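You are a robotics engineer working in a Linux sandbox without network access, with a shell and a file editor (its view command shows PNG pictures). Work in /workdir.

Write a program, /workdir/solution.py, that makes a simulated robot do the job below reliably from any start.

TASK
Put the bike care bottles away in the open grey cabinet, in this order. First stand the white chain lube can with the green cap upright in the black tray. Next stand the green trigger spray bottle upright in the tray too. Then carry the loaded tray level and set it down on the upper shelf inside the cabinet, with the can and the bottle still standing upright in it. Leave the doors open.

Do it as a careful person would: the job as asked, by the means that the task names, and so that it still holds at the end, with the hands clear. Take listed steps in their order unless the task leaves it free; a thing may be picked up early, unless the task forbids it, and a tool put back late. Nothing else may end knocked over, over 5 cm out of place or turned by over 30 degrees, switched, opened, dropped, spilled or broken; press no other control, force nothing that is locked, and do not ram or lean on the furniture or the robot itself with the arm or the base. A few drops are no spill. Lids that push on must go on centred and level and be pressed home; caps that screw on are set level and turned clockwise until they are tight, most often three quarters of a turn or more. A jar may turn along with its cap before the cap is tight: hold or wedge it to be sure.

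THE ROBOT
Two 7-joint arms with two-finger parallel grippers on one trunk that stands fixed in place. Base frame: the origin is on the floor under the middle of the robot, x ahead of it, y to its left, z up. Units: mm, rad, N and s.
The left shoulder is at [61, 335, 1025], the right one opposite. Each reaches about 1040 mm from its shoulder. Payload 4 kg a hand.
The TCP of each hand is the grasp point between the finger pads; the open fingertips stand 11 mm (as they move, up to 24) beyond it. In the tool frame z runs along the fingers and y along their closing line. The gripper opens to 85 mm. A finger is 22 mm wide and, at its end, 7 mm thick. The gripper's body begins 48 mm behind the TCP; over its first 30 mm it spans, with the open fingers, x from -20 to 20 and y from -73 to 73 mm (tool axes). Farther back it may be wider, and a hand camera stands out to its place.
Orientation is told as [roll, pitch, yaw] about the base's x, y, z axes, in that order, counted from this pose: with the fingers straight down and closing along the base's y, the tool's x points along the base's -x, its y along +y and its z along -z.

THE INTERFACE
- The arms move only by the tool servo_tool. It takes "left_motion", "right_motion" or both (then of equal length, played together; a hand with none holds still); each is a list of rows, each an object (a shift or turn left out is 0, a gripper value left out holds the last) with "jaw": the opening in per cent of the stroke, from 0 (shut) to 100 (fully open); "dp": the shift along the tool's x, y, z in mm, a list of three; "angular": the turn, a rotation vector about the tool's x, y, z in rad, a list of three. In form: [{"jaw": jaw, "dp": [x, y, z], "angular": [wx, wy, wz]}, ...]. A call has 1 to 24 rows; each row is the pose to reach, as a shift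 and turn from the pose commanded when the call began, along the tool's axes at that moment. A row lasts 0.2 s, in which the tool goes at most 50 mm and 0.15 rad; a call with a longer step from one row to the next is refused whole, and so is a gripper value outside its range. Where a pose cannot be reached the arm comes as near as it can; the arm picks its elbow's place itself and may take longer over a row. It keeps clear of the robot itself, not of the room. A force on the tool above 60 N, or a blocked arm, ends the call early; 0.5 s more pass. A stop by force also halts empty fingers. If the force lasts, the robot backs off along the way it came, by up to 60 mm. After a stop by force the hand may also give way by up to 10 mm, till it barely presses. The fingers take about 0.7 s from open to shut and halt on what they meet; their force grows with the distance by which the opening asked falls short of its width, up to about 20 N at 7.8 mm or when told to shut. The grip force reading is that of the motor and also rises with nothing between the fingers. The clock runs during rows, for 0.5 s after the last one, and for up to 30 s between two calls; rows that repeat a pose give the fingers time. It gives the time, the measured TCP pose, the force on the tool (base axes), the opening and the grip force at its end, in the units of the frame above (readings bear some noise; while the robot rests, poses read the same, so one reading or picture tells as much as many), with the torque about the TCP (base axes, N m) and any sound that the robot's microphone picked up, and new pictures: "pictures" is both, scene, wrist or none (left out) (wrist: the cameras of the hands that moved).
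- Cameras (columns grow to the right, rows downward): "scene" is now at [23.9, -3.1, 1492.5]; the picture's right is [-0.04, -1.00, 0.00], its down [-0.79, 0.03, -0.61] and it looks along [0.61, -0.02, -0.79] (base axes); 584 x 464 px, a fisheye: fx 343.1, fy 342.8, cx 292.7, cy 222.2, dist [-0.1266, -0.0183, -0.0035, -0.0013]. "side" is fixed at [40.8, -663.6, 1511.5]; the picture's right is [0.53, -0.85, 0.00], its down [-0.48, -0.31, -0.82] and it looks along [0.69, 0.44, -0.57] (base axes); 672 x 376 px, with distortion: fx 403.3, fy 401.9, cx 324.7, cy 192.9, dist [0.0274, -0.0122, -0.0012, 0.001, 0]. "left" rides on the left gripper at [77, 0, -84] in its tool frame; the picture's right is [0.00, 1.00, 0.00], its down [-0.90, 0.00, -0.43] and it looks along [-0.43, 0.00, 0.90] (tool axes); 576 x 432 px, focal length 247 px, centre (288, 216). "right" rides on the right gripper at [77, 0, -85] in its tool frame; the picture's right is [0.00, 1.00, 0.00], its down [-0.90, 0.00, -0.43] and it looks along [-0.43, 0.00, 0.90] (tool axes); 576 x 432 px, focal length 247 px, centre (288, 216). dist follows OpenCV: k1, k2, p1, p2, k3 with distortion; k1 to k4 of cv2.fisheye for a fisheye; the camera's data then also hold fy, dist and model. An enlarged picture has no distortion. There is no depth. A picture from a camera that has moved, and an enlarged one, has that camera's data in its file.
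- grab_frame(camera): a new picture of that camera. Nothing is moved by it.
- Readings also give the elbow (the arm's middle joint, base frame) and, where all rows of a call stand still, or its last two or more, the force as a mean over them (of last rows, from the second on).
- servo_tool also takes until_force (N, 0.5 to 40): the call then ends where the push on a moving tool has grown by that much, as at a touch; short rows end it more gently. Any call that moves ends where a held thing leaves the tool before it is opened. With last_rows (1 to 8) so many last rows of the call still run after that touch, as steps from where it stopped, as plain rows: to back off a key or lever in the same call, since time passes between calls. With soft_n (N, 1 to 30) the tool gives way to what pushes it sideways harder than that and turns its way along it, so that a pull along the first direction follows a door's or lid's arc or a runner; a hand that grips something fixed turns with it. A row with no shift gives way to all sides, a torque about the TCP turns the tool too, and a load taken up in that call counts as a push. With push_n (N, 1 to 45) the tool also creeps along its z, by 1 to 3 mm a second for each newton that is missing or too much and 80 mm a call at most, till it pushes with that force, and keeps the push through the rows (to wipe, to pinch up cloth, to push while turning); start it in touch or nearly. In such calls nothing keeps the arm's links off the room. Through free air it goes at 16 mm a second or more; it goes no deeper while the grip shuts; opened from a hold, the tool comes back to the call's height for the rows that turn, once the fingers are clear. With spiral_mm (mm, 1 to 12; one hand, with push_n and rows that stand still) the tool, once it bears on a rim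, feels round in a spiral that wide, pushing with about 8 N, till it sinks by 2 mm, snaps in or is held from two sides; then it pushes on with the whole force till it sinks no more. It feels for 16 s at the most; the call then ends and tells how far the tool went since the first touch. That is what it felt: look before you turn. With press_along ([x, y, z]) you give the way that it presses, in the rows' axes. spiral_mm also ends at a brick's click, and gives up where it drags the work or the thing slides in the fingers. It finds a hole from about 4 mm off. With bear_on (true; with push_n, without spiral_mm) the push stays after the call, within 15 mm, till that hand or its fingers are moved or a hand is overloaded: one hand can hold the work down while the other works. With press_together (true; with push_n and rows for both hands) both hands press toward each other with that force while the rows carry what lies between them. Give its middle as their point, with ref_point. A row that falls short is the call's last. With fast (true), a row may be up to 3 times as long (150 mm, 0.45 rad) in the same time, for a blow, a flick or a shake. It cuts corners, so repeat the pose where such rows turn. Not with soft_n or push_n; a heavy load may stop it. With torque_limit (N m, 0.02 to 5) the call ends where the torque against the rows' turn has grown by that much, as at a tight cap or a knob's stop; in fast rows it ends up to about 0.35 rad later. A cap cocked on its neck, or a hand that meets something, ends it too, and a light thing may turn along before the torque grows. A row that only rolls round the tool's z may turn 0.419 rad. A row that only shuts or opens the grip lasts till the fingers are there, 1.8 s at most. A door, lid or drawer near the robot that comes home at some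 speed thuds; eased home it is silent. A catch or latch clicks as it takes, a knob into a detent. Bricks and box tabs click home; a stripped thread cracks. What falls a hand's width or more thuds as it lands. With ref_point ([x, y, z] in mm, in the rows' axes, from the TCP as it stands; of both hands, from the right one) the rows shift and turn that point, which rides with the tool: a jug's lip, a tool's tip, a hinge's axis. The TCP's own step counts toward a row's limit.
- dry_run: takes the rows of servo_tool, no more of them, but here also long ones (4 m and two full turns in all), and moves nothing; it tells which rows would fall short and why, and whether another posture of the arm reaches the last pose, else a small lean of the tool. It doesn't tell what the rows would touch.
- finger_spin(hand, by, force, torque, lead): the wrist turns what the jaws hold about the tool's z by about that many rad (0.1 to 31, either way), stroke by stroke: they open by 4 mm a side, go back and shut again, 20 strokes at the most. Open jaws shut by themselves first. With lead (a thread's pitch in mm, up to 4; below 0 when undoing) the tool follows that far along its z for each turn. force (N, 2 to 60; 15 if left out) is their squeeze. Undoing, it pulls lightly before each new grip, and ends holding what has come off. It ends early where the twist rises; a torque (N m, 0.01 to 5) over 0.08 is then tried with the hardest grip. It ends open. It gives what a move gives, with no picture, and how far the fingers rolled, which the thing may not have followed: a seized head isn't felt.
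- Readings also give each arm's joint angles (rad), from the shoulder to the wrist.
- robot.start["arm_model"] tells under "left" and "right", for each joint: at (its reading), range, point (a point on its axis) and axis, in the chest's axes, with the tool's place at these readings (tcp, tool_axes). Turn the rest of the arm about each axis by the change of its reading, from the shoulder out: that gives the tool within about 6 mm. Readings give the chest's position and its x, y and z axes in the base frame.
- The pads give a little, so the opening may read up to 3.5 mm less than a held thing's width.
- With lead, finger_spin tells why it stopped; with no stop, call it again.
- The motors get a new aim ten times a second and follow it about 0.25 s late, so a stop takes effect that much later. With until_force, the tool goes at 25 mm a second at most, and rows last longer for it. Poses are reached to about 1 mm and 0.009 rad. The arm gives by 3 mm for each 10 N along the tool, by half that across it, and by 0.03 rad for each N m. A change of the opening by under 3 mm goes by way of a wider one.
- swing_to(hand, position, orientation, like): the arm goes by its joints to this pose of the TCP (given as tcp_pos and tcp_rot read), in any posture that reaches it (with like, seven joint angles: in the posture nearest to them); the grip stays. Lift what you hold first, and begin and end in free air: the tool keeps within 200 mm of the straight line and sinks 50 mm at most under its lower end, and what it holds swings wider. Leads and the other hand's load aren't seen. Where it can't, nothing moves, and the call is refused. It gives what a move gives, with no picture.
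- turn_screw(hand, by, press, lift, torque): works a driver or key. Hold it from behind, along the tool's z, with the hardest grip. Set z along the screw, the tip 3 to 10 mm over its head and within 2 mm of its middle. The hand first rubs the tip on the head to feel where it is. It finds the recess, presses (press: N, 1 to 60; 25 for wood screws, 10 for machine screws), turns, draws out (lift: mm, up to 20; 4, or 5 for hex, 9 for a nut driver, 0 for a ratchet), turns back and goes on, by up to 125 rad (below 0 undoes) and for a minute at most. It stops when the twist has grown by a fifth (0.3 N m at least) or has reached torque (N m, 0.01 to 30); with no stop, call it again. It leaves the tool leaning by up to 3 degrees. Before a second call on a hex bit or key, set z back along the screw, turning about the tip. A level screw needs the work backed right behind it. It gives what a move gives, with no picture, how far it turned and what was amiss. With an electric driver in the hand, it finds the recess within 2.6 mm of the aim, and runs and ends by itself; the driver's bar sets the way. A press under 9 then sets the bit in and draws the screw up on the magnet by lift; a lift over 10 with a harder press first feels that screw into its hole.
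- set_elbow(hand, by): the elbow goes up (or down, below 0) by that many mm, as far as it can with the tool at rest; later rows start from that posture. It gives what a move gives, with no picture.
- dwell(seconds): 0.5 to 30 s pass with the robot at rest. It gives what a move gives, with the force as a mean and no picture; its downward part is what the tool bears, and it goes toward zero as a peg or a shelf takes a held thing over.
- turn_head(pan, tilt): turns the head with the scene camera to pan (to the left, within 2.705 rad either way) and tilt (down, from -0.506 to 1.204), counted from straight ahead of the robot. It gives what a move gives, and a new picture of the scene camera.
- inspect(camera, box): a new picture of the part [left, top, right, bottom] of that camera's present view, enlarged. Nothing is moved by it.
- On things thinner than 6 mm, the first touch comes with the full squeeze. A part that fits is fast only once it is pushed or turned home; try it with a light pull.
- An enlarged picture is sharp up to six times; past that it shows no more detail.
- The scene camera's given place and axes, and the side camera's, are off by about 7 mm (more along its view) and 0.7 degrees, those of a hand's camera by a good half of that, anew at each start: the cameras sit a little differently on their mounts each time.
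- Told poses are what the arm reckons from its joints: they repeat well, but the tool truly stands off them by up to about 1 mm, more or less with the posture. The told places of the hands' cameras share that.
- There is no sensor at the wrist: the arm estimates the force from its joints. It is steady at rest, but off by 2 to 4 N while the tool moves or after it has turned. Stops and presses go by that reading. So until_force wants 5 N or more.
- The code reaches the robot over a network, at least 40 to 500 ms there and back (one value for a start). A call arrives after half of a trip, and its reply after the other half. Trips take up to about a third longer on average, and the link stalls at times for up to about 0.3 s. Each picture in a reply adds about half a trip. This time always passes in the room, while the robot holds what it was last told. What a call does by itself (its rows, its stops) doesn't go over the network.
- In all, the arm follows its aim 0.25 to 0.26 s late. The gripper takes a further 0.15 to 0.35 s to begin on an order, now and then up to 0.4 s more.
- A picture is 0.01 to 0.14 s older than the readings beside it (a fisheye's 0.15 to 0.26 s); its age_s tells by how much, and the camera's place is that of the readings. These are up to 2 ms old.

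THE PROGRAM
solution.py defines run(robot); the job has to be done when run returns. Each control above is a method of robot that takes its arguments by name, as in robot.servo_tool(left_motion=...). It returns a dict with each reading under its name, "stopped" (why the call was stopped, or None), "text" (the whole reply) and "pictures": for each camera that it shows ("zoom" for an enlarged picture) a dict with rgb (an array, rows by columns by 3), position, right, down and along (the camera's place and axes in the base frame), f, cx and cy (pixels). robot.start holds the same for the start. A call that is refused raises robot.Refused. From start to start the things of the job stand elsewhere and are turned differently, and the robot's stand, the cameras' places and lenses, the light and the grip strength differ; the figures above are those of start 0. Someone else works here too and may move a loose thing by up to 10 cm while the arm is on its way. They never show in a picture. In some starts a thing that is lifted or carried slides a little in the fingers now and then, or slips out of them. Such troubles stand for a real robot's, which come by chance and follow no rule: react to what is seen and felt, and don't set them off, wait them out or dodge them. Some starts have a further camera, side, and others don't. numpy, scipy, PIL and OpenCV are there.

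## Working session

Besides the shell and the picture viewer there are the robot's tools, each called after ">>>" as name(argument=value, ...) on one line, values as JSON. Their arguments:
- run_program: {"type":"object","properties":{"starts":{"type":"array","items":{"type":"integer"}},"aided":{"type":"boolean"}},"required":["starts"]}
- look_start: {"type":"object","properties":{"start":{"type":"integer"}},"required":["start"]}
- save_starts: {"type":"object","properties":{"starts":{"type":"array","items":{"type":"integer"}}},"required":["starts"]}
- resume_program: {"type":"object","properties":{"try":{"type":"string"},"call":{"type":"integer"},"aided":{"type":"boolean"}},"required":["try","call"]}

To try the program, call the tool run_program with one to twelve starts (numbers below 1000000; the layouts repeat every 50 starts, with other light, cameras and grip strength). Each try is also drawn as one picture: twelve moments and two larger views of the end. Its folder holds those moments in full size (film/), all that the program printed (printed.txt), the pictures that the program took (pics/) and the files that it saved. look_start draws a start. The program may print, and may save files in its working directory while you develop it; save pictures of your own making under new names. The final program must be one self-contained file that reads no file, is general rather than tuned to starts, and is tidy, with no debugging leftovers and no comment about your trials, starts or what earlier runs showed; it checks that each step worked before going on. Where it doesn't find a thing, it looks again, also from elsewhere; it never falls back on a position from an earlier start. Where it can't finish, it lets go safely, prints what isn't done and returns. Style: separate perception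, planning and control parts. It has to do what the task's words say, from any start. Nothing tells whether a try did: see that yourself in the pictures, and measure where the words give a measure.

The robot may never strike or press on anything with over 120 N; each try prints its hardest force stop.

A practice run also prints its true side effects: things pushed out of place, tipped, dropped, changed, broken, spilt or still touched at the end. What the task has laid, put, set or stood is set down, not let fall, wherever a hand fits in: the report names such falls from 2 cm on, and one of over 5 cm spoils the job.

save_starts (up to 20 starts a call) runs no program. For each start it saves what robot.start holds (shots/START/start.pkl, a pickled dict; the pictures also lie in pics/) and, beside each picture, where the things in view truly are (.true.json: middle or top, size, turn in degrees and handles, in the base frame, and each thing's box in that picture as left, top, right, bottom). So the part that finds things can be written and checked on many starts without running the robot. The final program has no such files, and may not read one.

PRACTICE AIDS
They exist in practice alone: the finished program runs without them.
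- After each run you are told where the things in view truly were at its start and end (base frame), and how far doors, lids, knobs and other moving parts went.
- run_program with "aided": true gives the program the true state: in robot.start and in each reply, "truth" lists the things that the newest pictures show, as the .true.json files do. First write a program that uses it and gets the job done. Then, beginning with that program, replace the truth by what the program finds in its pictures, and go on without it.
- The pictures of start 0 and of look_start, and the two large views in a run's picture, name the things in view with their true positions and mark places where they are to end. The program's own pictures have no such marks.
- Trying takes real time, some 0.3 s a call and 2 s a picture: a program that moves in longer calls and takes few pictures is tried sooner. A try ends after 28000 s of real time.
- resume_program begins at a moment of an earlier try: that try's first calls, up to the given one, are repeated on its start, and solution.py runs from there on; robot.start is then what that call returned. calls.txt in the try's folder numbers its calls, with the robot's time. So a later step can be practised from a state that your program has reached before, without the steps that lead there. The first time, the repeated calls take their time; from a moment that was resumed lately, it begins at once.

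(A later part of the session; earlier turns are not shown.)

View /workdir/v/a.png

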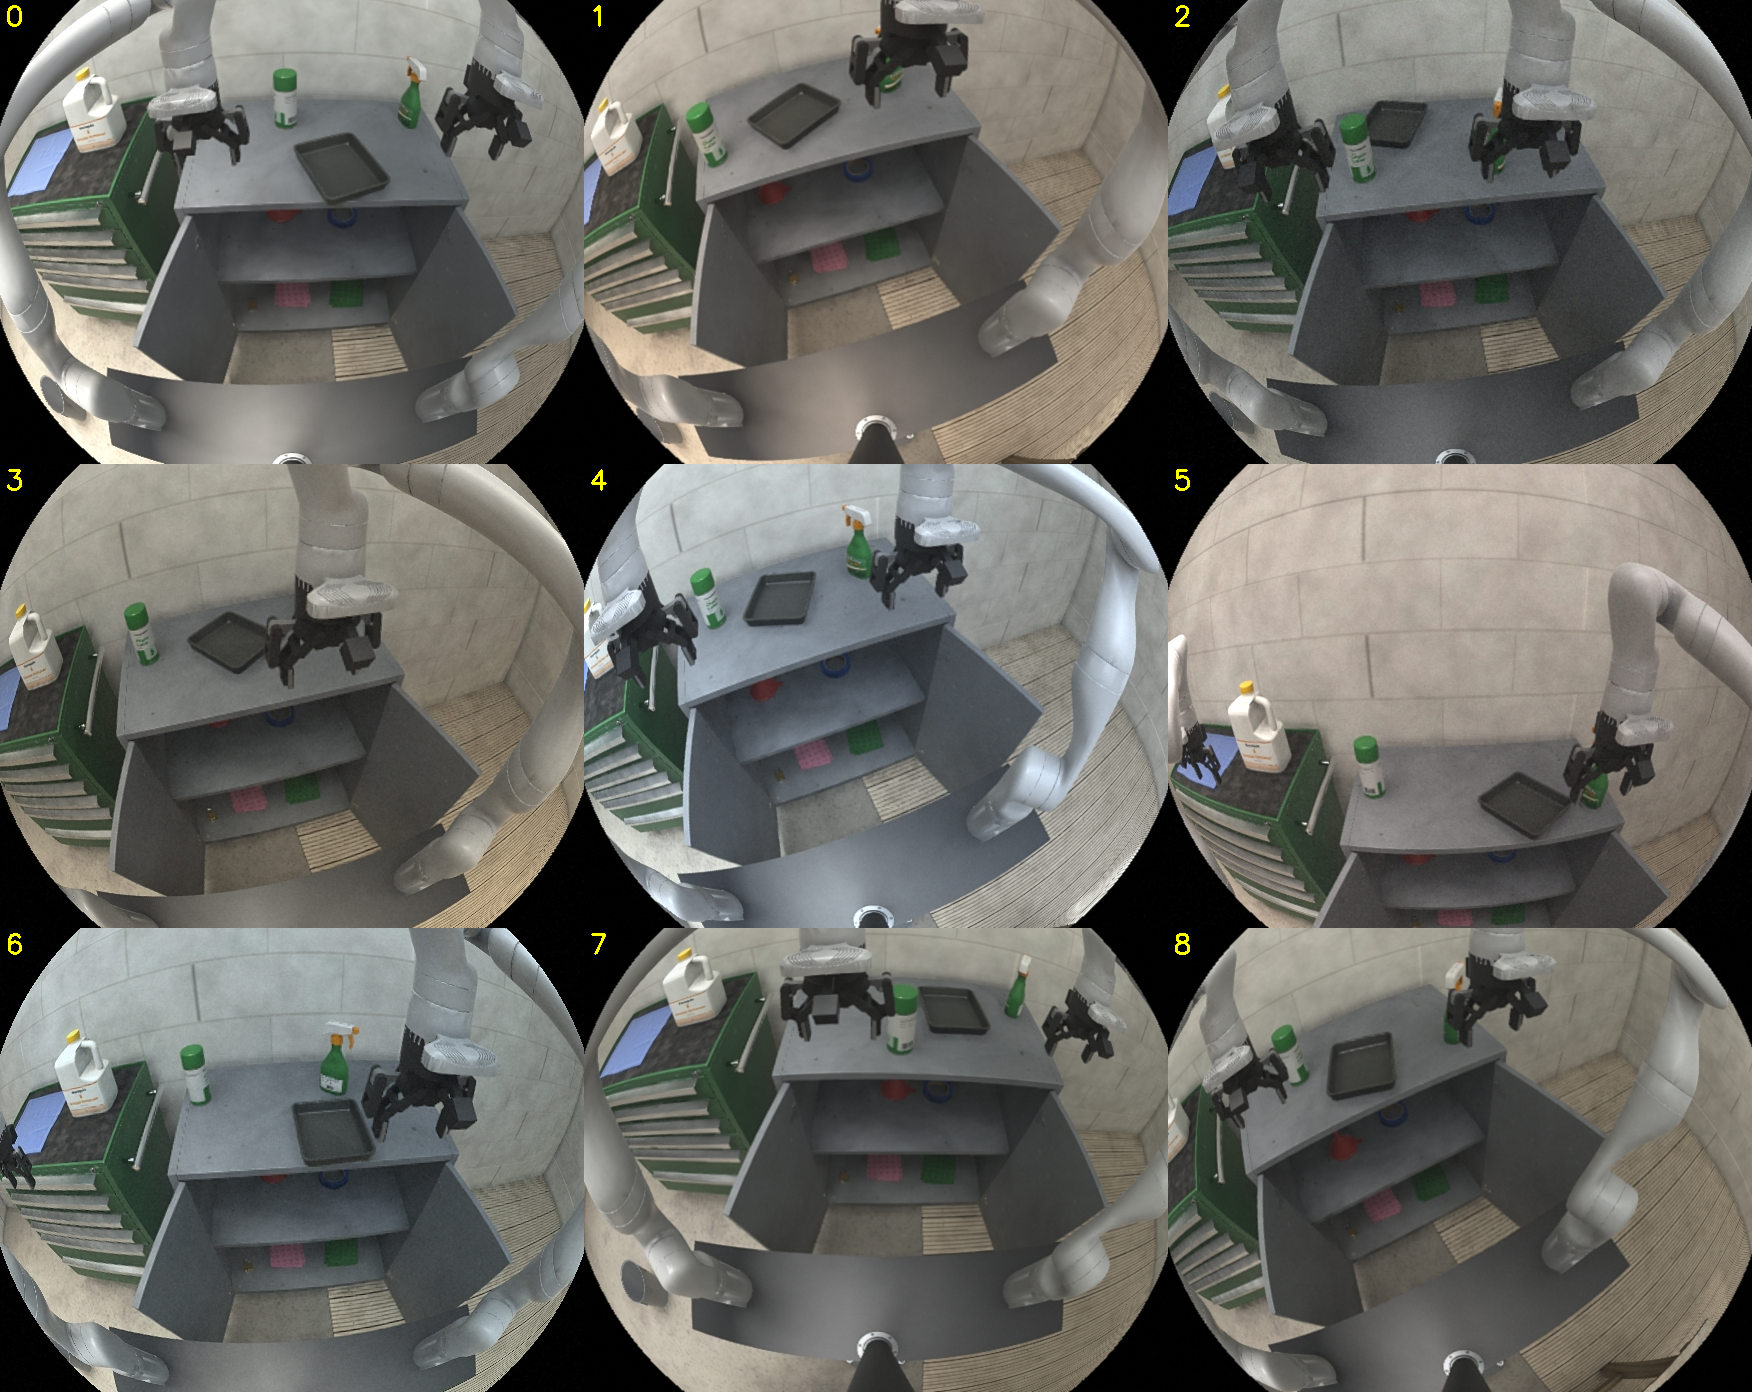

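View /workdir/v/b.png

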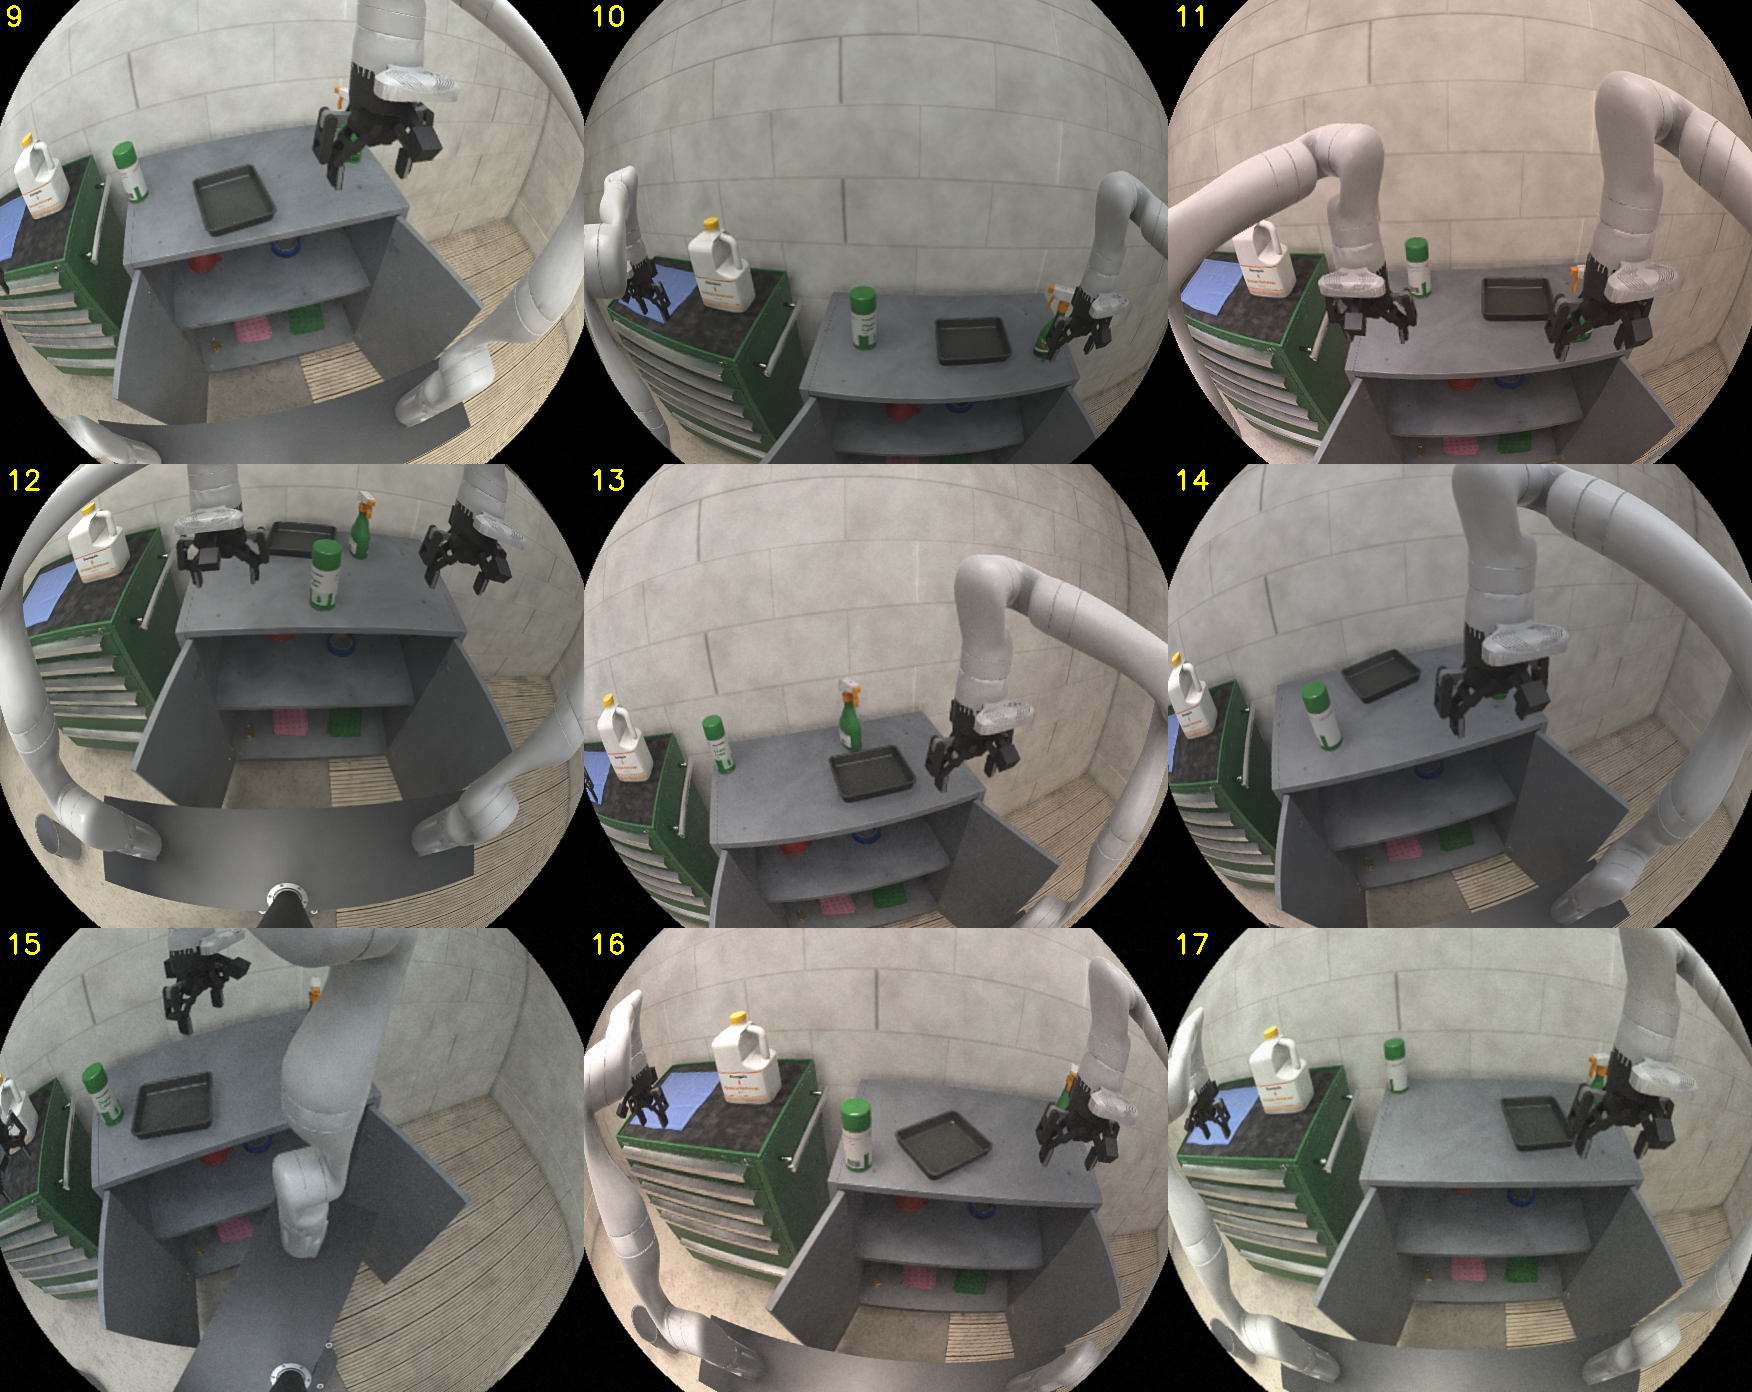

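View /workdir/v/c.png

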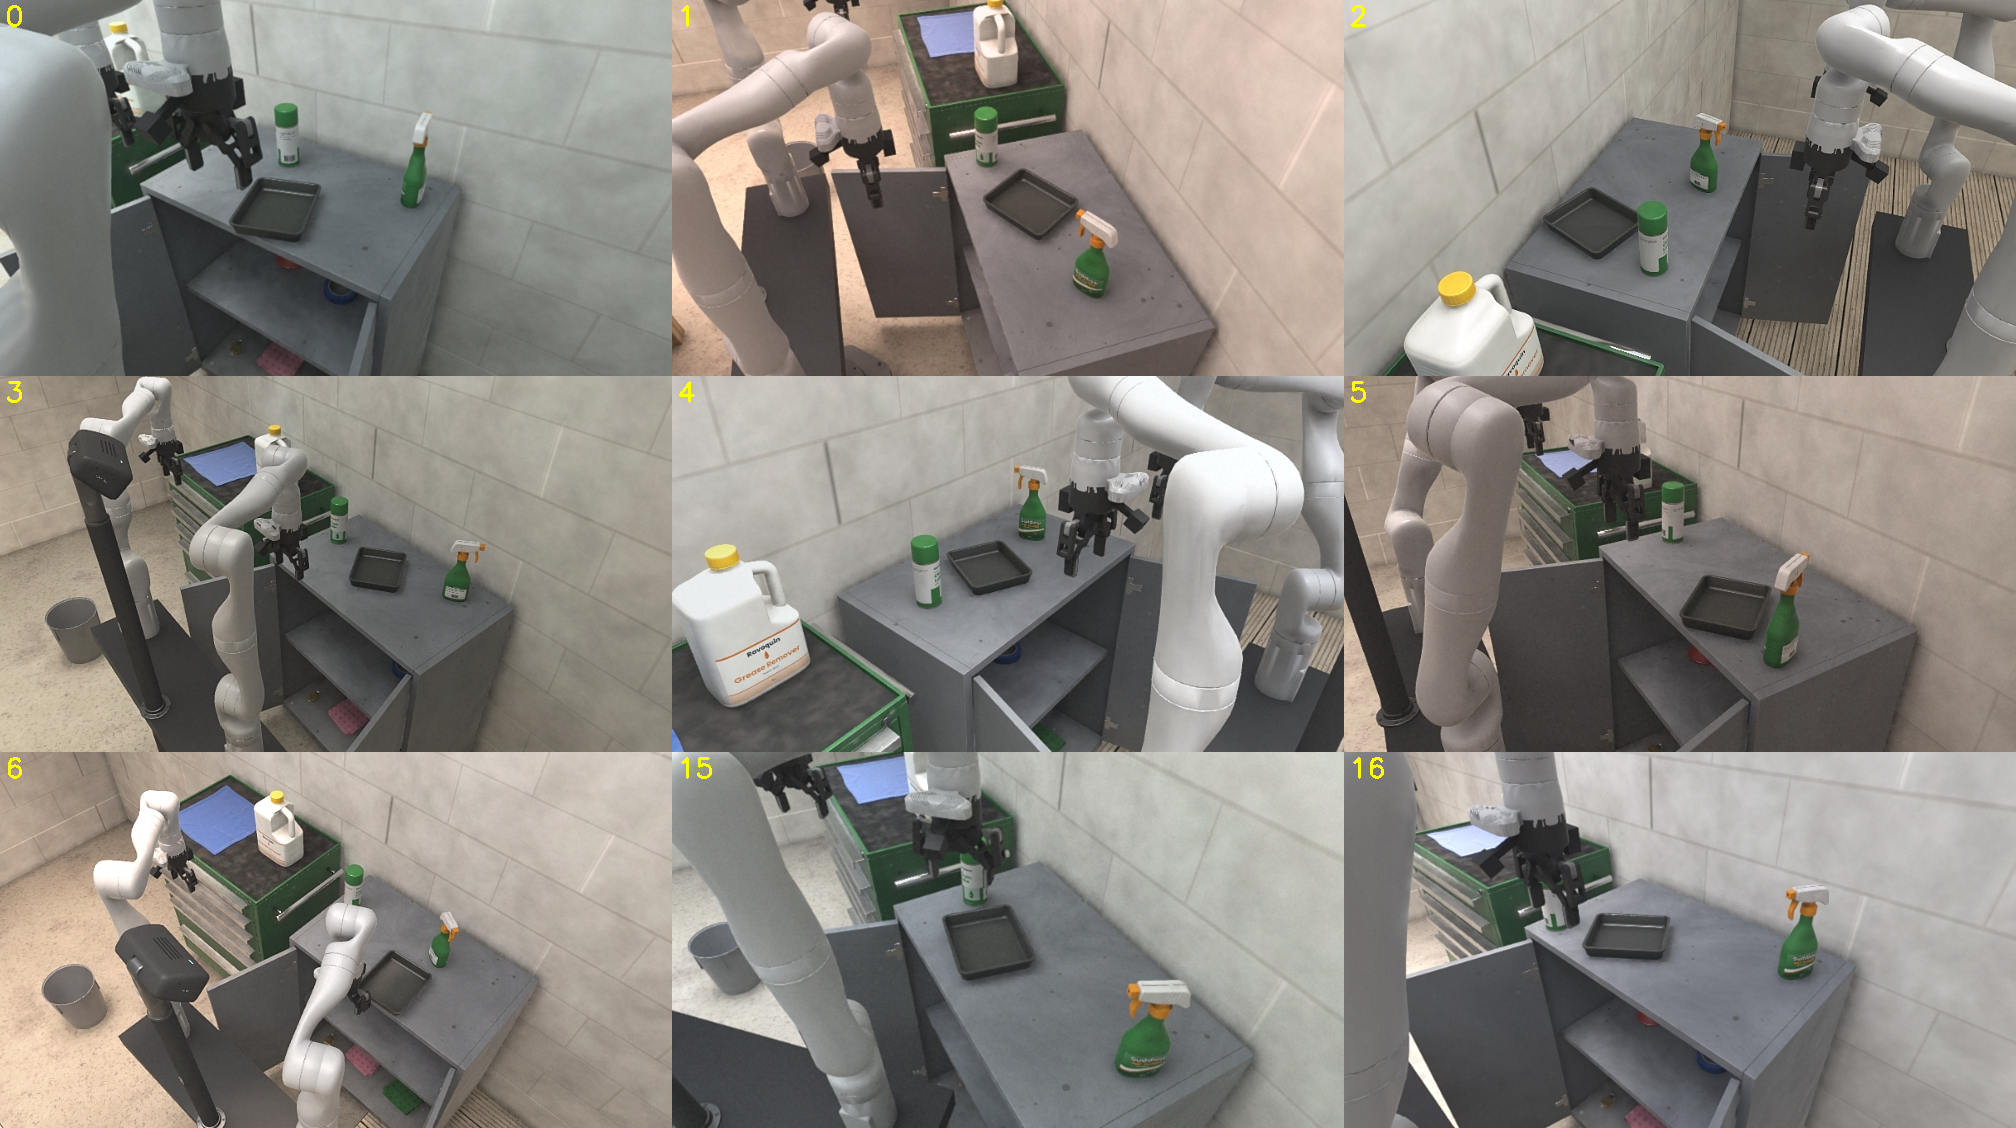

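>>> save_starts(starts=[30,31,32,33,34,35,36,37,38,39,40,41,42,43,44,45,46,47,48,49])

```text
shots/30: start.pkl, pics/000_scene.true.json, pics/000_right.true.json, pics/000_left.true.json, pics/000_side.true.json
shots/31: start.pkl, pics/000_scene.true.json, pics/000_right.true.json, pics/000_left.true.json, pics/000_side.true.json
shots/32: start.pkl, pics/000_scene.true.json, pics/000_right.true.json, pics/000_left.true.json, pics/000_side.true.json
shots/33: start.pkl, pics/000_scene.true.json, pics/000_right.true.json, pics/000_left.true.json, pics/000_side.true.json
shots/34: start.pkl, pics/000_scene.true.json, pics/000_right.true.json, pics/000_left.true.json, pics/000_side.true.json
shots/35: start.pkl, pics/000_scene.true.json, pics/000_right.true.json, pics/000_left.true.json, pics/000_side.true.json
shots/36: start.pkl, pics/000_scene.true.json, pics/000_right.true.json, pics/000_left.true.json, pics/000_side.true.json
shots/37: start.pkl, pics/000_scene.true.json, pics/000_right.true.json, pics/000_left.true.json, pics/000_side.true.json
shots/38: start.pkl, pics/000_scene.true.json, pics/000_right.true.json, pics/000_left.true.json, pics/000_side.true.json
shots/39: start.pkl, pics/000_scene.true.json, pics/000_right.true.json, pics/000_left.true.json, pics/000_side.true.json
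shots/40: start.pkl, pics/000_scene.true.json, pics/000_right.true.json, pics/000_left.true.json, pics/000_side.true.json
shots/41: start.pkl, pics/000_scene.true.json, pics/000_right.true.json, pics/000_left.true.json, pics/000_side.true.json
shots/42: start.pkl, pics/000_scene.true.json, pics/000_right.true.json, pics/000_left.true.json, pics/000_side.true.json
shots/43: start.pkl, pics/000_scene.true.json, pics/000_right.true.json, pics/000_left.true.json, pics/000_side.true.json
shots/44: start.pkl, pics/000_scene.true.json, pics/000_right.true.json, pics/000_left.true.json, pics/000_side.true.json
shots/45: start.pkl, pics/000_scene.true.json, pics/000_right.true.json, pics/000_left.true.json, pics/000_side.true.json
shots/46: start.pkl, pics/000_scene.true.json, pics/000_right.true.json, pics/000_left.true.json, pics/000_side.true.json
shots/47: start.pkl, pics/000_scene.true.json, pics/000_right.true.json, pics/000_left.true.json, pics/000_side.true.json
shots/48: start.pkl, pics/000_scene.true.json, pics/000_right.true.json, pics/000_left.true.json, pics/000_side.true.json
shots/49: start.pkl, pics/000_scene.true.json, pics/000_right.true.json, pics/000_left.true.json, pics/000_side.true.json
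```

```bash
cd /workdir; cat > summ.py <<'E'
import json,pickle,glob,os,numpy as np
def truth(s):
    th={}
    for f in glob.glob(f'shots/{s}/pics/*.true.json'):
        for t in json.load(open(f))['things']:
            th[t['name']+('_top' if 'top' in t else '')]=t
    return th
if __name__=='__main__':
  names=set()
  for s in sorted(int(x) for x in os.listdir('shots')):
    th=truth(s); names|=set(th)
    st=pickle.load(open(f'shots/{s}/start.pkl','rb'))
    sh=th['top garage cabinet shelf_top']; a=np.radians(sh['yaw']+90); R=np.array([[np.cos(a),np.sin(a)],[-np.sin(a),np.cos(a)]])
    def loc(n):
        if n not in th: return 'none'
        t=th[n]; p=R@(np.array(t['centre'][:2])-sh['top'][:2])+[777,0]
        return '(%4d %4d %4d)'%(p[0],p[1],(t['yaw']-np.degrees(a)+180)%360-180)
    print('%2d'%s,sh['top'],sh['yaw'],'side' in st['pictures'],'can',loc('chain lube can'),'tray',loc('gear tray'),'bot',loc('bike cleaner bottle'),np.round(st['left_joint angles'],1),np.round(st['right_joint angles'],1))
  print(names)
E
python3 summ.py
```

```text
 0 [777.0, -120.0, 482.0] -90.0 True can ( 851   99 -170) tray ( 637  -28  110) bot ( 875 -280 -172) [ 0.2  0.3 -0.4  1.2  0.1  1.6  2.5] [ 1.9 -0.3  1.3  1.3  0.3  1.9  2.7]
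 1 [777.0, -120.0, 482.0] -90.0 True can ( 658  311  -57) tray ( 717   87   32) bot ( 761 -190  -58) [-0.1  0.1  0.7  1.3 -0.1  1.7 -2.4] [ 0.5  0.   0.   1.3 -0.   1.8  2.6]
 2 [777.0, -120.0, 482.0] -90.0 True can ( 662  253  -67) tray ( 855  178 -110) bot ( 640  -81  -23) [ 0.5  0.  -0.   1.3  0.   1.8  2.6] [ 0.5  0.1 -0.   1.4  0.   1.7  2.6]
 3 [777.0, -120.0, 482.0] -90.0 True can ( 799  283  -65) tray ( 771   36  -53) bot ( 885 -223  125) [-0.2  0.1  0.5  1.4 -0.   1.7 -2.4] [ 0.4  0.  -0.1  1.4  0.   1.7  2.6]
 4 [777.0, -120.0, 482.0] -90.0 True can ( 789  240  -48) tray ( 767   40 -114) bot ( 812 -201 -157) [ 0.5  0.1 -0.1  1.3  0.   1.8  2.5] [-0.9  0.5 -1.7  1.5  0.5  1.7  2.4]
 5 [777.0, -120.0, 482.0] -90.0 True can ( 754  305  137) tray ( 660 -104  129) bot ( 662 -294 -160) [-0.2  0.4  0.6  1.1 -0.2  1.7 -2.4] [-0.8  0.3 -1.5  1.3  0.3  1.8  2.6]
 6 [777.0, -120.0, 482.0] -90.0 True can ( 820  318   19) tray ( 632  -31  -87) bot ( 819  -78   56) [-0.4  0.1  0.3  1.5 -0.   1.5 -2.5] [ 0.6 -0.   0.1  1.3  0.   1.8  2.7]
 7 [777.0, -120.0, 482.0] -90.0 True can ( 629   69 -177) tray ( 783  -85  -86) bot ( 843 -301  150) [ 0.8  0.3  0.1  1.2 -0.   1.7  2.4] [ 2.  -0.6  1.3  1.5  0.6  1.7  2.5]
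 8 [777.0, -120.0, 482.0] -90.0 True can ( 762  153  -11) tray ( 672  -16   71) bot ( 661 -288  130) [ 0.3  0.4 -0.4  1.2  0.1  1.6  2.5] [ 1.9 -0.5  1.1  1.6  0.4  1.8  2.4]
 9 [777.0, -120.0, 482.0] -90.0 True can ( 781  341  110) tray ( 667   72  -83) bot ( 784 -283 -139) [-0.4  0.1  0.2  1.5 -0.   1.5 -2.5] [ 1.4 -0.1  0.9  1.3  0.1  1.9  2.6]
10 [777.0, -120.0, 482.0] -90.0 True can ( 738  235  -40) tray ( 734  -59    1) bot ( 674 -272 -116) [-0.2  0.4  0.6  1.1 -0.2  1.7 -2.4] [ 2.2 -0.5  1.5  1.4  0.6  1.7  2.5]
11 [777.0, -120.0, 482.0] -90.0 True can ( 866  196  117) tray ( 791  -83  173) bot ( 627 -210  -95) [ 0.2  0.3 -0.5  1.2  0.1  1.6  2.5] [ 0.5 -0.   0.   1.4  0.   1.8  2.7]
12 [777.0, -120.0, 482.0] -90.0 True can ( 622   17 -130) tray ( 895   54  -10) bot ( 846 -115    6) [ 0.3  0.4 -0.4  1.2  0.1  1.6  2.5] [ 2.1 -0.4  1.3  1.4  0.4  1.9  2.4]
13 [777.0, -120.0, 482.0] -90.0 True can ( 847  325  -64) tray ( 700  -95 -180) bot ( 861  -85   17) [-0.3  0.4  0.5  1.1 -0.2  1.7 -2.4] [-1.1  0.3 -1.7  1.5  0.3  1.7  2.7]
14 [777.0, -120.0, 482.0] -90.0 True can ( 660  189   68) tray ( 874    9 -163) bot ( 689 -295  -26) [-0.3  0.4  0.5  1.1 -0.2  1.7 -2.4] [ 0.5 -0.   0.   1.4  0.   1.8  2.7]
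15 [429.0, -599.0, 482.0] -135.0 True can ( 740  296  -57) tray ( 683  120  168) bot ( 771 -287  -25) [ 0.7  0.7 -0.2  0.4  0.2  2.   2.3] [-0.9 -0.1 -0.3  1.4 -0.   1.8 -2.6]
16 [777.0, -170.0, 482.0] -90.0 True can ( 607  311  137) tray ( 688  105   37) bot ( 851 -276  -29) [-0.2  0.4  0.6  1.1 -0.2  1.7 -2.3] [-0.7  0.3 -1.4  1.3  0.3  1.8  2.5]
17 [777.0, -120.0, 482.0] -90.0 True can ( 925  329   61) tray ( 740  -84  -82) bot ( 791 -259  -64) [-0.3  0.4  0.5  1.1 -0.2  1.7 -2.4] [ 1.8 -0.2  1.1  1.4  0.2  1.9  2.5]
18 [777.0, -120.0, 482.0] -90.0 True can ( 608   36  171) tray ( 779  -77    2) bot ( 627 -244   80) [ 0.5  0.4 -0.2  1.1  0.1  1.6  2.5] [ 1.5 -0.2  0.9  1.3  0.1  1.9  2.5]
19 [777.0, -120.0, 482.0] -90.0 True can ( 826  235  -54) tray ( 838   42  164) bot ( 703 -231 -104) [ 0.6  0.2 -0.   1.3  0.   1.6  2.5] [ 2.3 -0.4  1.5  1.4  0.4  1.7  2.5]
20 [777.0, -120.0, 482.0] -90.0 True can ( 656  272   59) tray ( 796  -72  173) bot ( 812 -319  -93) [-0.2  0.4  0.6  1.1 -0.2  1.7 -2.4] [-0.   0.1 -0.3  1.5  0.   1.5  2.8]
21 [777.0, -120.0, 482.0] -90.0 True can ( 697  318   31) tray ( 782  106 -131) bot ( 617 -286  -46) [-0.1  0.1  0.6  1.4 -0.1  1.7 -2.4] [-0.3  0.2 -0.8  1.3  0.2  1.7  2.7]
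22 [777.0, -120.0, 482.0] -90.0 True can ( 652  190 -180) tray ( 645    8  -78) bot ( 844 -205  -85) [-0.3  0.4  0.5  1.1 -0.2  1.7 -2.4] [ 0.5  0.  -0.   1.4  0.   1.8  2.6]
23 [777.0, -170.0, 482.0] -90.0 True can ( 691  279   44) tray ( 659   31  179) bot ( 852 -283   32) [-0.2  0.4  0.7  1.1 -0.3  1.7 -2.4] [ 2.3 -0.3  1.6  1.4  0.3  1.7  2.5]
24 [777.0, -120.0, 482.0] -90.0 True can ( 671  147    1) tray ( 686  -47  146) bot ( 652 -270  160) [ 0.3  0.3 -0.4  1.2  0.1  1.6  2.5] [-0.7  0.3 -1.3  1.3  0.3  1.7  2.6]
25 [777.0, -120.0, 482.0] -90.0 True can ( 863  260 -147) tray ( 642  123  -63) bot ( 627  -99  -98) [ 0.4  0.2 -0.3  1.1  0.   1.8  2.5] [-0.3  0.2 -0.9  1.4  0.2  1.6  2.6]
26 [777.0, -120.0, 482.0] -90.0 True can ( 588  208   25) tray ( 854   92  142) bot ( 687 -189  -49) [ 0.5  0.1 -0.1  1.3  0.   1.8  2.6] [-0.3  0.3 -0.9  1.4  0.2  1.6  2.6]
27 [777.0, -120.0, 482.0] -90.0 True can ( 641  270 -139) tray ( 801  200    1) bot ( 599 -177 -154) [-0.3  0.1  0.5  1.3 -0.   1.7 -2.3] [-0.1  0.2 -0.6  1.4  0.1  1.6  2.6]
28 [777.0, -120.0, 482.0] -90.0 True can ( 812  210   54) tray ( 823   -6  -98) bot ( 707 -266   64) [ 0.6  0.1 -0.1  1.2  0.   1.8  2.5] [-0.5  0.3 -1.2  1.4  0.3  1.6  2.5]
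29 [777.0, -120.0, 482.0] -90.0 True can ( 789  255  169) tray ( 646   49   75) bot ( 736 -217   84) [-0.4  0.1  0.3  1.5 -0.   1.5 -2.5] [-0.3  0.3 -0.9  1.4  0.2  1.6  2.6]
30 [777.0, -120.0, 482.0] -90.0 True can ( 752  321 -122) tray ( 746   50  176) bot ( 705 -168  -35) [-0.4  0.1  0.3  1.5 -0.   1.5 -2.4] [-0.8  0.4 -1.5  1.5  0.4  1.6  2.5]
31 [777.0, -120.0, 482.0] -90.0 True can ( 620  118  134) tray ( 789  162  -14) bot ( 689  -98    6) [ 0.5  0.1 -0.   1.3  0.   1.8  2.6] [ 0.4  0.  -0.1  1.4  0.   1.7  2.6]
32 [777.0, -120.0, 482.0] -90.0 True can ( 711  169  -22) tray ( 686  -60  133) bot ( 697 -328   67) [ 0.6  0.5 -0.   0.7  0.   1.9  2.5] [ 2.  -0.3  1.4  1.3  0.3  1.8  2.6]
33 [777.0, -120.0, 482.0] -90.0 True can ( 837  259 -174) tray ( 623   13  169) bot ( 781 -113   81) [ 0.4  0.1 -0.2  1.2  0.   1.8  2.5] [-0.6  0.2 -1.   1.4  0.1  1.6  2.7]
34 [777.0, -170.0, 482.0] -90.0 True can ( 829  243  -67) tray ( 852  -61 -139) bot ( 627 -188  -13) [ 0.5  0.2 -0.2  1.2  0.   1.8  2.4] [ 1.6 -0.2  1.2  1.5  0.2  1.7  2.7]
35 [777.0, -170.0, 482.0] -90.0 True can ( 598  338  -66) tray ( 827  -82   -6) bot ( 635 -200  163) [-0.2  0.4  0.6  1.1 -0.2  1.7 -2.4] [ 1.4 -0.1  0.8  1.4  0.1  1.9  2.6]
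36 [777.0, -120.0, 482.0] -90.0 True can ( 759  277 -155) tray ( 642  -60  -85) bot ( 814 -264   57) [-0.2  0.4  0.7  1.1 -0.3  1.7 -2.4] [-0.8  0.4 -1.5  1.5  0.4  1.6  2.5]
37 [777.0, -120.0, 482.0] -90.0 True can ( 778  247  116) tray ( 816   49   97) bot ( 774 -305  157) [ 0.1  0.3 -0.6  1.3  0.2  1.6  2.5] [-0.9  0.2 -1.4  1.4  0.2  1.7  2.7]
38 [777.0, -120.0, 482.0] -90.0 True can ( 820  333  149) tray ( 809   47  -41) bot ( 637 -277 -144) [-0.2  0.1  0.5  1.2 -0.1  1.8 -2.4] [ 2.1 -0.4  1.3  1.5  0.4  1.7  2.4]
39 [777.0, -120.0, 482.0] -90.0 True can ( 848  307   94) tray ( 733  144    7) bot ( 707 -298  138) [ 0.5  0.1 -0.1  1.2  0.   1.8  2.5] [ 0.5 -0.  -0.   1.4  0.   1.7  2.7]
40 [777.0, -120.0, 482.0] -90.0 True can ( 855  312   99) tray ( 815  119   87) bot ( 792 -149  -14) [ 0.6  0.1 -0.   1.4  0.   1.7  2.5] [ 0.6  0.1 -0.   1.3  0.   1.7  2.5]
41 [777.0, -120.0, 482.0] -90.0 True can ( 819  219  172) tray ( 763    0    4) bot ( 780 -307 -112) [-0.3  0.4  0.4  1.1 -0.2  1.6 -2.4] [ 2.  -0.4  1.3  1.4  0.4  1.9  2.5]
42 [777.0, -120.0, 482.0] -90.0 True can ( 877  227  112) tray ( 791  -24   97) bot ( 848 -209 -159) [ 0.6  0.2 -0.1  1.3  0.   1.7  2.4] [ 1.  -0.   0.5  1.3  0.   1.9  2.7]
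43 [777.0, -120.0, 482.0] -90.0 True can ( 766  204  164) tray ( 792   11  123) bot ( 804 -304 -164) [ 0.7  0.2  0.   1.2 -0.   1.7  2.5] [ 1.9 -0.3  1.3  1.4  0.3  1.8  2.6]
44 [777.0, -170.0, 482.0] -90.0 True can ( 648  161   80) tray ( 708  -46  113) bot ( 634 -242  -50) [ 0.6  0.5 -0.1  0.9  0.1  1.8  2.5] [ 1.1 -0.1  0.6  1.4  0.1  1.8  2.6]
45 [777.0, -120.0, 482.0] -90.0 True can ( 781  327  -54) tray ( 798  123  102) bot ( 890 -114 -146) [ 0.5  0.1 -0.   1.3  0.   1.8  2.6] [ 0.3  0.1 -0.3  1.4  0.   1.6  2.5]
46 [777.0, -120.0, 482.0] -90.0 True can ( 647  214   93) tray ( 840  181 -157) bot ( 643 -325  -15) [-0.1  0.2 -0.6  1.3  0.1  1.7  2.6] [ 0.5  0.1 -0.1  1.3  0.   1.7  2.6]
47 [777.0, -120.0, 482.0] -90.0 True can ( 850  209  -78) tray ( 644   23  126) bot ( 804 -246  117) [ 0.6  0.2 -0.   1.3  0.   1.6  2.5] [ 1.8 -0.2  1.   1.4  0.2  1.9  2.4]
48 [777.0, -170.0, 482.0] -90.0 True can ( 741  298 -136) tray ( 882   75   86) bot ( 731 -133  123) [-0.4  0.1  0.3  1.5 -0.   1.5 -2.5] [-0.9  0.3 -1.6  1.4  0.4  1.8  2.5]
49 [777.0, -120.0, 482.0] -90.0 True can ( 637  337   86) tray ( 682   15  106) bot ( 862 -231   52) [-0.4  0.1  0.3  1.5 -0.   1.5 -2.5] [ 2.1 -0.6  1.2  1.6  0.6  1.7  2.2]
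{'lid', 'grease remover jug', 'gear tray_top', 'microfibre cloth', 'top tool cabinet drawer', 'chain lube can', 'bike cleaner bottle', 'bike cleaner bottle trigger', 'gear tray', 'top garage cabinet shelf_top', 'second tool cabinet drawer'}
```

```bash
mkdir -p /workdir/dev && cd /workdir/dev && cat > base.py <<'E'
import numpy as np, cv2, pickle, time
from scipy.spatial.transform import Rotation as Rot
np.set_printoptions(precision=3,suppress=True,linewidth=200)
R0=np.diag([-1.,1.,-1.])
def rpy2R(r): return Rot.from_euler('xyz',r).as_matrix()@R0
def R2rpy(R): return Rot.from_matrix(R@R0).as_euler('xyz')
def rv(v): return Rot.from_rotvec(v).as_matrix()
def Rx(a): return rv([a,0,0])
def Ry(a): return rv([0,a,0])
def Rz(a): return rv([0,0,a])
def lg(R): return Rot.from_matrix(R).as_rotvec()
class Arm:
    def __init__(s,start,side):
        m=start['arm_model'][side]; C=np.array(start['chest axes']).T; c=np.array(start['chest position'])
        s.at=np.array(m['at']); s.rng=np.array(m['range'])
        s.P=np.array(m['point'])@C.T+c; s.A=np.array(m['axis'])@C.T; s.A/=np.linalg.norm(s.A,axis=1)[:,None]
        s.p=C@np.array(m['tcp'])+c; s.R=Rot.from_matrix(C@np.array(m['tool_axes']).T).as_matrix()
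        s.K=[np.array([[0,-a[2],a[1]],[a[2],0,-a[0]],[-a[1],a[0],0]]) for a in s.A]; s.K2=[k@k for k in s.K]
    def fk(s,q):
        R=np.eye(3); t=np.zeros(3); P=np.empty((7,3)); A=np.empty((7,3))
        for i in range(7):
            P[i]=R@s.P[i]+t; A[i]=R@s.A[i]; d=q[i]-s.at[i]
            R=R@(np.eye(3)+np.sin(d)*s.K[i]+(1-np.cos(d))*s.K2[i]); t=P[i]-R@s.P[i]
        return R@s.p+t,R@s.R,P,A
    def ik(s,p,R,q,it=60):
        q=np.array(q,float)
        for _ in range(it):
            pp,RR,P,A=s.fk(q); e=np.r_[(p-pp)/300,lg(R@RR.T)]
            n=np.linalg.norm(e)
            if n<1e-3: return q
            if n>0.3: e*=0.3/n
            J=np.vstack([np.cross(A,pp-P).T/300,A.T])
            q=np.clip(q+J.T@np.linalg.solve(J@J.T+1e-3*np.eye(6),e),s.rng[:,0],s.rng[:,1])
        return None
class B:
    def __init__(s,robot):
        s.r=robot; s.s=robot.start; s.pics=[]; s.arm={h:Arm(robot.start,h) for h in('left','right')} if 'arm_model' in robot.start else None
    def up(s,r):
        s.s=r
        if r.get('stopped'): print('STOPPED',r['stopped'])
        return r
    def pose(s,h): return np.array(s.s[h+'_tcp_pos']),rpy2R(s.s[h+'_tcp_rot'])
    def q(s,h): return np.array(s.s[h+'_joint angles'])
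    def go(s,step=40,ang=0.12,jaw=None,opts={},**tg):
        st={h:s.pose(h) for h in tg}
        n=max(1,max(int(np.ceil(max(np.linalg.norm(np.array(tg[h][0])-st[h][0])/step,np.linalg.norm(lg(st[h][1].T@tg[h][1]))/ang))) for h in tg))
        for k0 in range(0,n,24):
            kw={}
            for h in tg:
                p0,Rr=s.pose(h); rows=[]
                for k in range(k0+1,min(n,k0+24)+1):
                    p=st[h][0]+(np.array(tg[h][0])-st[h][0])*k/n; R=st[h][1]@rv(lg(st[h][1].T@tg[h][1])*k/n)
                    row={'dp':(Rr.T@(p-p0)).tolist(),'angular':lg(Rr.T@R).tolist()}
                    if jaw is not None: row['jaw']=jaw
                    rows.append(row)
                kw[h+'_motion']=rows
            r=s.up(s.r.servo_tool(**kw,**opts))
            if r.get('stopped'): break
        for h in tg:
            e=np.linalg.norm(s.pose(h)[0]-tg[h][0])
            print(h,'at',s.pose(h)[0],'err %.1f'%e,'q',s.q(h),'el',s.s[h+'_elbow'],'F',s.s[h+'_contact_force'],'T',s.s[h+'_torque'],'w',s.s[h+'_grip_width'],s.s[h+'_finger_force'],'t',s.s['t'])
        return r
    def jaw(s,**j):
        r=s.up(s.r.servo_tool(**{h+'_motion':[{'jaw':v}] for h,v in j.items()}))
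        for h in j: print(h,'jaw',r[h+'_grip_width'],r[h+'_finger_force'],'F',r[h+'_contact_force'])
        return r
    def weigh(s,tag=''):
        r=s.up(s.r.dwell(seconds=1.0))
        for h in('left','right'): print(tag,h,r[h+'_tcp_pos'],r[h+'_tcp_rot'],'F',r[h+'_contact_force'],'T',r[h+'_torque'],'w',r[h+'_grip_width'],r[h+'_finger_force'])
    def pic(s,cam,box=None):
        r=s.r.grab_frame(camera=cam) if box is None else s.r.inspect(camera=cam,box=box)
        p=r['pictures'][cam if box is None else 'zoom']; p['truth']=r.get('truth'); s.pics.append(p)
        pickle.dump(s.pics,open('pics.pkl','wb'))
        return p
def rays(p,uv):
    uv=np.array(uv,float).reshape(-1,1,2); K=np.array([[p['f'],0,p['cx']],[0,p.get('fy',p['f']),p['cy']],[0,0,1]])
    if p.get('model')=='fisheye': n=cv2.fisheye.undistortPoints(uv,K,np.array(p['dist']))
    else: n=cv2.undistortPoints(uv,K,np.array(p.get('dist',[0,0,0,0,0]),float))
    n=n.reshape(-1,2); d=n[:,:1]*p['right']+n[:,1:]*p['down']+p['along']
    return d/np.linalg.norm(d,axis=1)[:,None]
def onz(p,uv,z):
    d=rays(p,uv); o=np.array(p['position']); return o+d*((z-o[2])/d[:,2])[:,None]
def onx(p,uv,x,i=0):
    d=rays(p,uv); o=np.array(p['position']); return o+d*((x-o[i])/d[:,i])[:,None]
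def proj(p,X):
    X=np.array(X,float).reshape(-1,3)-p['position']; c=X@np.array([p['right'],p['down'],p['along']]).T
    if p.get('model')=='fisheye':
        r=np.hypot(c[:,0],c[:,1])+1e-9; t=np.arctan2(r,c[:,2]); k=p['dist']; td=t*(1+k[0]*t**2+k[1]*t**4+k[2]*t**6+k[3]*t**8); n=c[:,:2]*(td/r)[:,None]
    else:
        n=c[:,:2]/c[:,2:]
        if 'dist' in p and p['dist'] is not None:
            k=p['dist']; r2=(n**2).sum(1); x,y=n.T; g=1+k[0]*r2+k[1]*r2**2+k[4]*r2**3
            n=np.c_[x*g+2*k[2]*x*y+k[3]*(r2+2*x*x),y*g+k[2]*(r2+2*y*y)+2*k[3]*x*y]
    return n*[p['f'],p.get('fy',p['f'])]+[p['cx'],p['cy']]
E
cat > e1.py <<'E'
def run(robot):
    b=B(robot)
    print(robot.start.get('truth'))
    b.go(left=([350,520,1200],Rz(0.5)@R0),right=([300,-560,1200],Rz(-0.5)@R0))
    r=robot.turn_head(pan=-0.15,tilt=0.8); print(r['text']); b.pics.append(r['pictures']['scene'])
    b.pic('scene',[180,120,380,280])
    b.pic('scene',[340,70,440,170])
    b.pic('scene',[200,80,300,180])
    r=robot.turn_head(pan=-0.15,tilt=1.2); b.pics.append(r['pictures']['scene'])
    b.go(right=([450,-300,1200],R0))
    b.go(right=([700,-148,1100],R0))
    b.pic('right')
    b.pic('right',[144,108,432,324])
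    b.go(right=([450,-148,1100],R0))
    b.pic('right')
    print(robot.dry_run(right_motion=[{'dp':[0,0,100]},{'dp':[0,0,600]},{'dp':[0,0,1200]}]))
E
cat base.py e1.py > ../solution.py
```

```text
(no output)
```

>>> run_program(starts=[0], aided=true)

```text
start 0: the program ran to its end; ended at 13 s after 13 calls; force stops 0; side effects: none; picture: runs/004_start0/film.png
truly, at the start (base frame, mm): chain lube can middle [851.0, -21.0, 981.0], turned -170.0 degrees; gear tray top [637.0, -148.0, 903.0], turned 110.0 degrees; bike cleaner bottle middle [875.0, -400.0, 1012.0], turned -172.0 degrees; gear tray middle [637.0, -148.0, 917.0], turned 110.0 degrees; top garage cabinet shelf top [777.0, -120.0, 482.0], turned -90.0 degrees; lid middle [851.0, -21.0, 1053.0], turned -170.0 degrees
truly, at the end (base frame, mm): chain lube can middle [851.0, -21.0, 981.0], turned -170.0 degrees; gear tray top [637.0, -148.0, 903.0], turned 110.0 degrees; bike cleaner bottle middle [875.0, -400.0, 1012.0], turned -172.0 degrees; gear tray middle [637.0, -148.0, 917.0], turned 110.0 degrees; top garage cabinet shelf top [777.0, -120.0, 482.0], turned -90.0 degrees; lid middle [851.0, -21.0, 1053.0], turned -170.0 degrees; lid middle [790.0, 550.0, 1220.0], turned -90.0 degrees
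truly, parts that move: bike cleaner bottle trigger turns from 0 (shut) to 20 (open) degrees: -0 at the start, -0 to -0 on the way, -0 at the end
_force: [1.2, 1.4, 2.0]
left_torque: [-0.27, 0.24, 0.19]
left_grip_width: 85.1
left_finger_force: 0.0
left_joint angles: [-1.374, 0.185, -1.002, 1.244, 0.159, 1.791, 3.058]
left_elbow: [66.0, 401.9, 1439.2]
right_tcp_pos: [299.9, -560.1, 1200.3]
right_tcp_rot: [-0.003, -0.002, -0.501]
right_contact_force: [-1.9, 0.6, -2.1]
right_torque: [-0.19, -0.11, 0.06]
right_grip_width: 85.1
right_finger_force: 0.0
right_joint angles: [1.335, -0.593, 1.162, 1.332, 0.602, 1.997, 2.672]
right_elbow: [15.0, -555.9, 1377.2]
chest position: [-0.1, -0.1, 1024.7]
chest axes: [[1.0, 0.0, 0.0], [0.0, 1.0, 0.0], [0.0, 0.0, 1.0]]
head pan, tilt: [-0.15, 0.799]
right at [ 450.1 -298.8 1199.3] err 1.4 q [ 2.354 -0.496  1.587  1.161  0.536  1.927  2.578] el [206.0, -459.1, 1398.1] F [-0.7, 1.3, -2.0] T [-0.13, 0.04, 0.0] w 85.1 0.1 t 8.9
right at [ 620.8 -195.3 1132.6] err 97.8 q [ 3.065 -0.904  1.717  0.55   1.073  2.053  2.595] el [387.1, -342.1, 1290.1] F [-1.1, 0.2, -1.0] T [0.02, -0.11, 0.0] w 85.1 0.1 t 11.3
right at [ 450.2 -148.6 1099.4] err 0.9 q [ 2.735 -0.695  1.525  1.388  0.712  1.737  2.063] el [308.0, -424.3, 1352.1] F [-0.4, 0.0, -2.0] T [0.02, -0.08, 0.04] w 85.1 0.1 t 13.3
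{'stopped': None, 'text': 'right hand would fall short: row 3 (row 3: joint 1, 2 at its end (1 is at the shoulder); short by 330.0 mm and 0.0 rad; no clear posture reaches the last pose from here)', 'right hand would fall short': 'row 3 (row 3: joint 1, 2 at its end (1 is at the shoulder); short by 330.0 mm and 0.0 rad; no clear posture reaches the last pose from here)', 'truth': [{'name': 'chain lube can', 'centre': [851.0, -21.0, 981.0], 'size': [66.0, 66.0, 162.0], 'yaw': -170.0, 'tilt': 0, 'foot_top_z': [900.0, 1061.0]}, {'name': 'gear tray', 'top': [637.0, -148.0, 903.0], 'size': [146.0, 176.0], 'yaw': 110.0}, {'name': 'bike cleaner bottle', 'centre': [875.0, -400.0, 1012.0], 'size': [99.0, 52.0, 225.0], 'yaw': -172.0, 'tilt': 0, 'foot_top_z': [900.0, 1125.0]}, {'name': 'gear tray', 'centre': [637.0, -148.0, 917.0], 'size': [170.0, 200.0, 34.0], 'yaw': 110.0, 'tilt': 0, 'foot_top_z': [900.0, 934.0]}, {'name': 'top garage cabinet shelf', 'top': [777.0, -120.0, 482.0], 'size': [690.0, 406.0], 'yaw': -90.0}, {'name': 'lid', 'centre': [851.0, -21.0, 1053.0], 'size': [66.0, 66.0, 46.0], 'yaw': -170.0, 'tilt': 0, 'foot_top_z': [1030.0, 1076.0]}, {'name': 'lid', 'centre': [790.0, 550.0, 1220.0], 'size': [48.0, 48.0, 22.0], 'yaw': -90.0, 'tilt': 0, 'foot_top_z': [1209.0, 1231.0]}], 'pictures': {}}
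```

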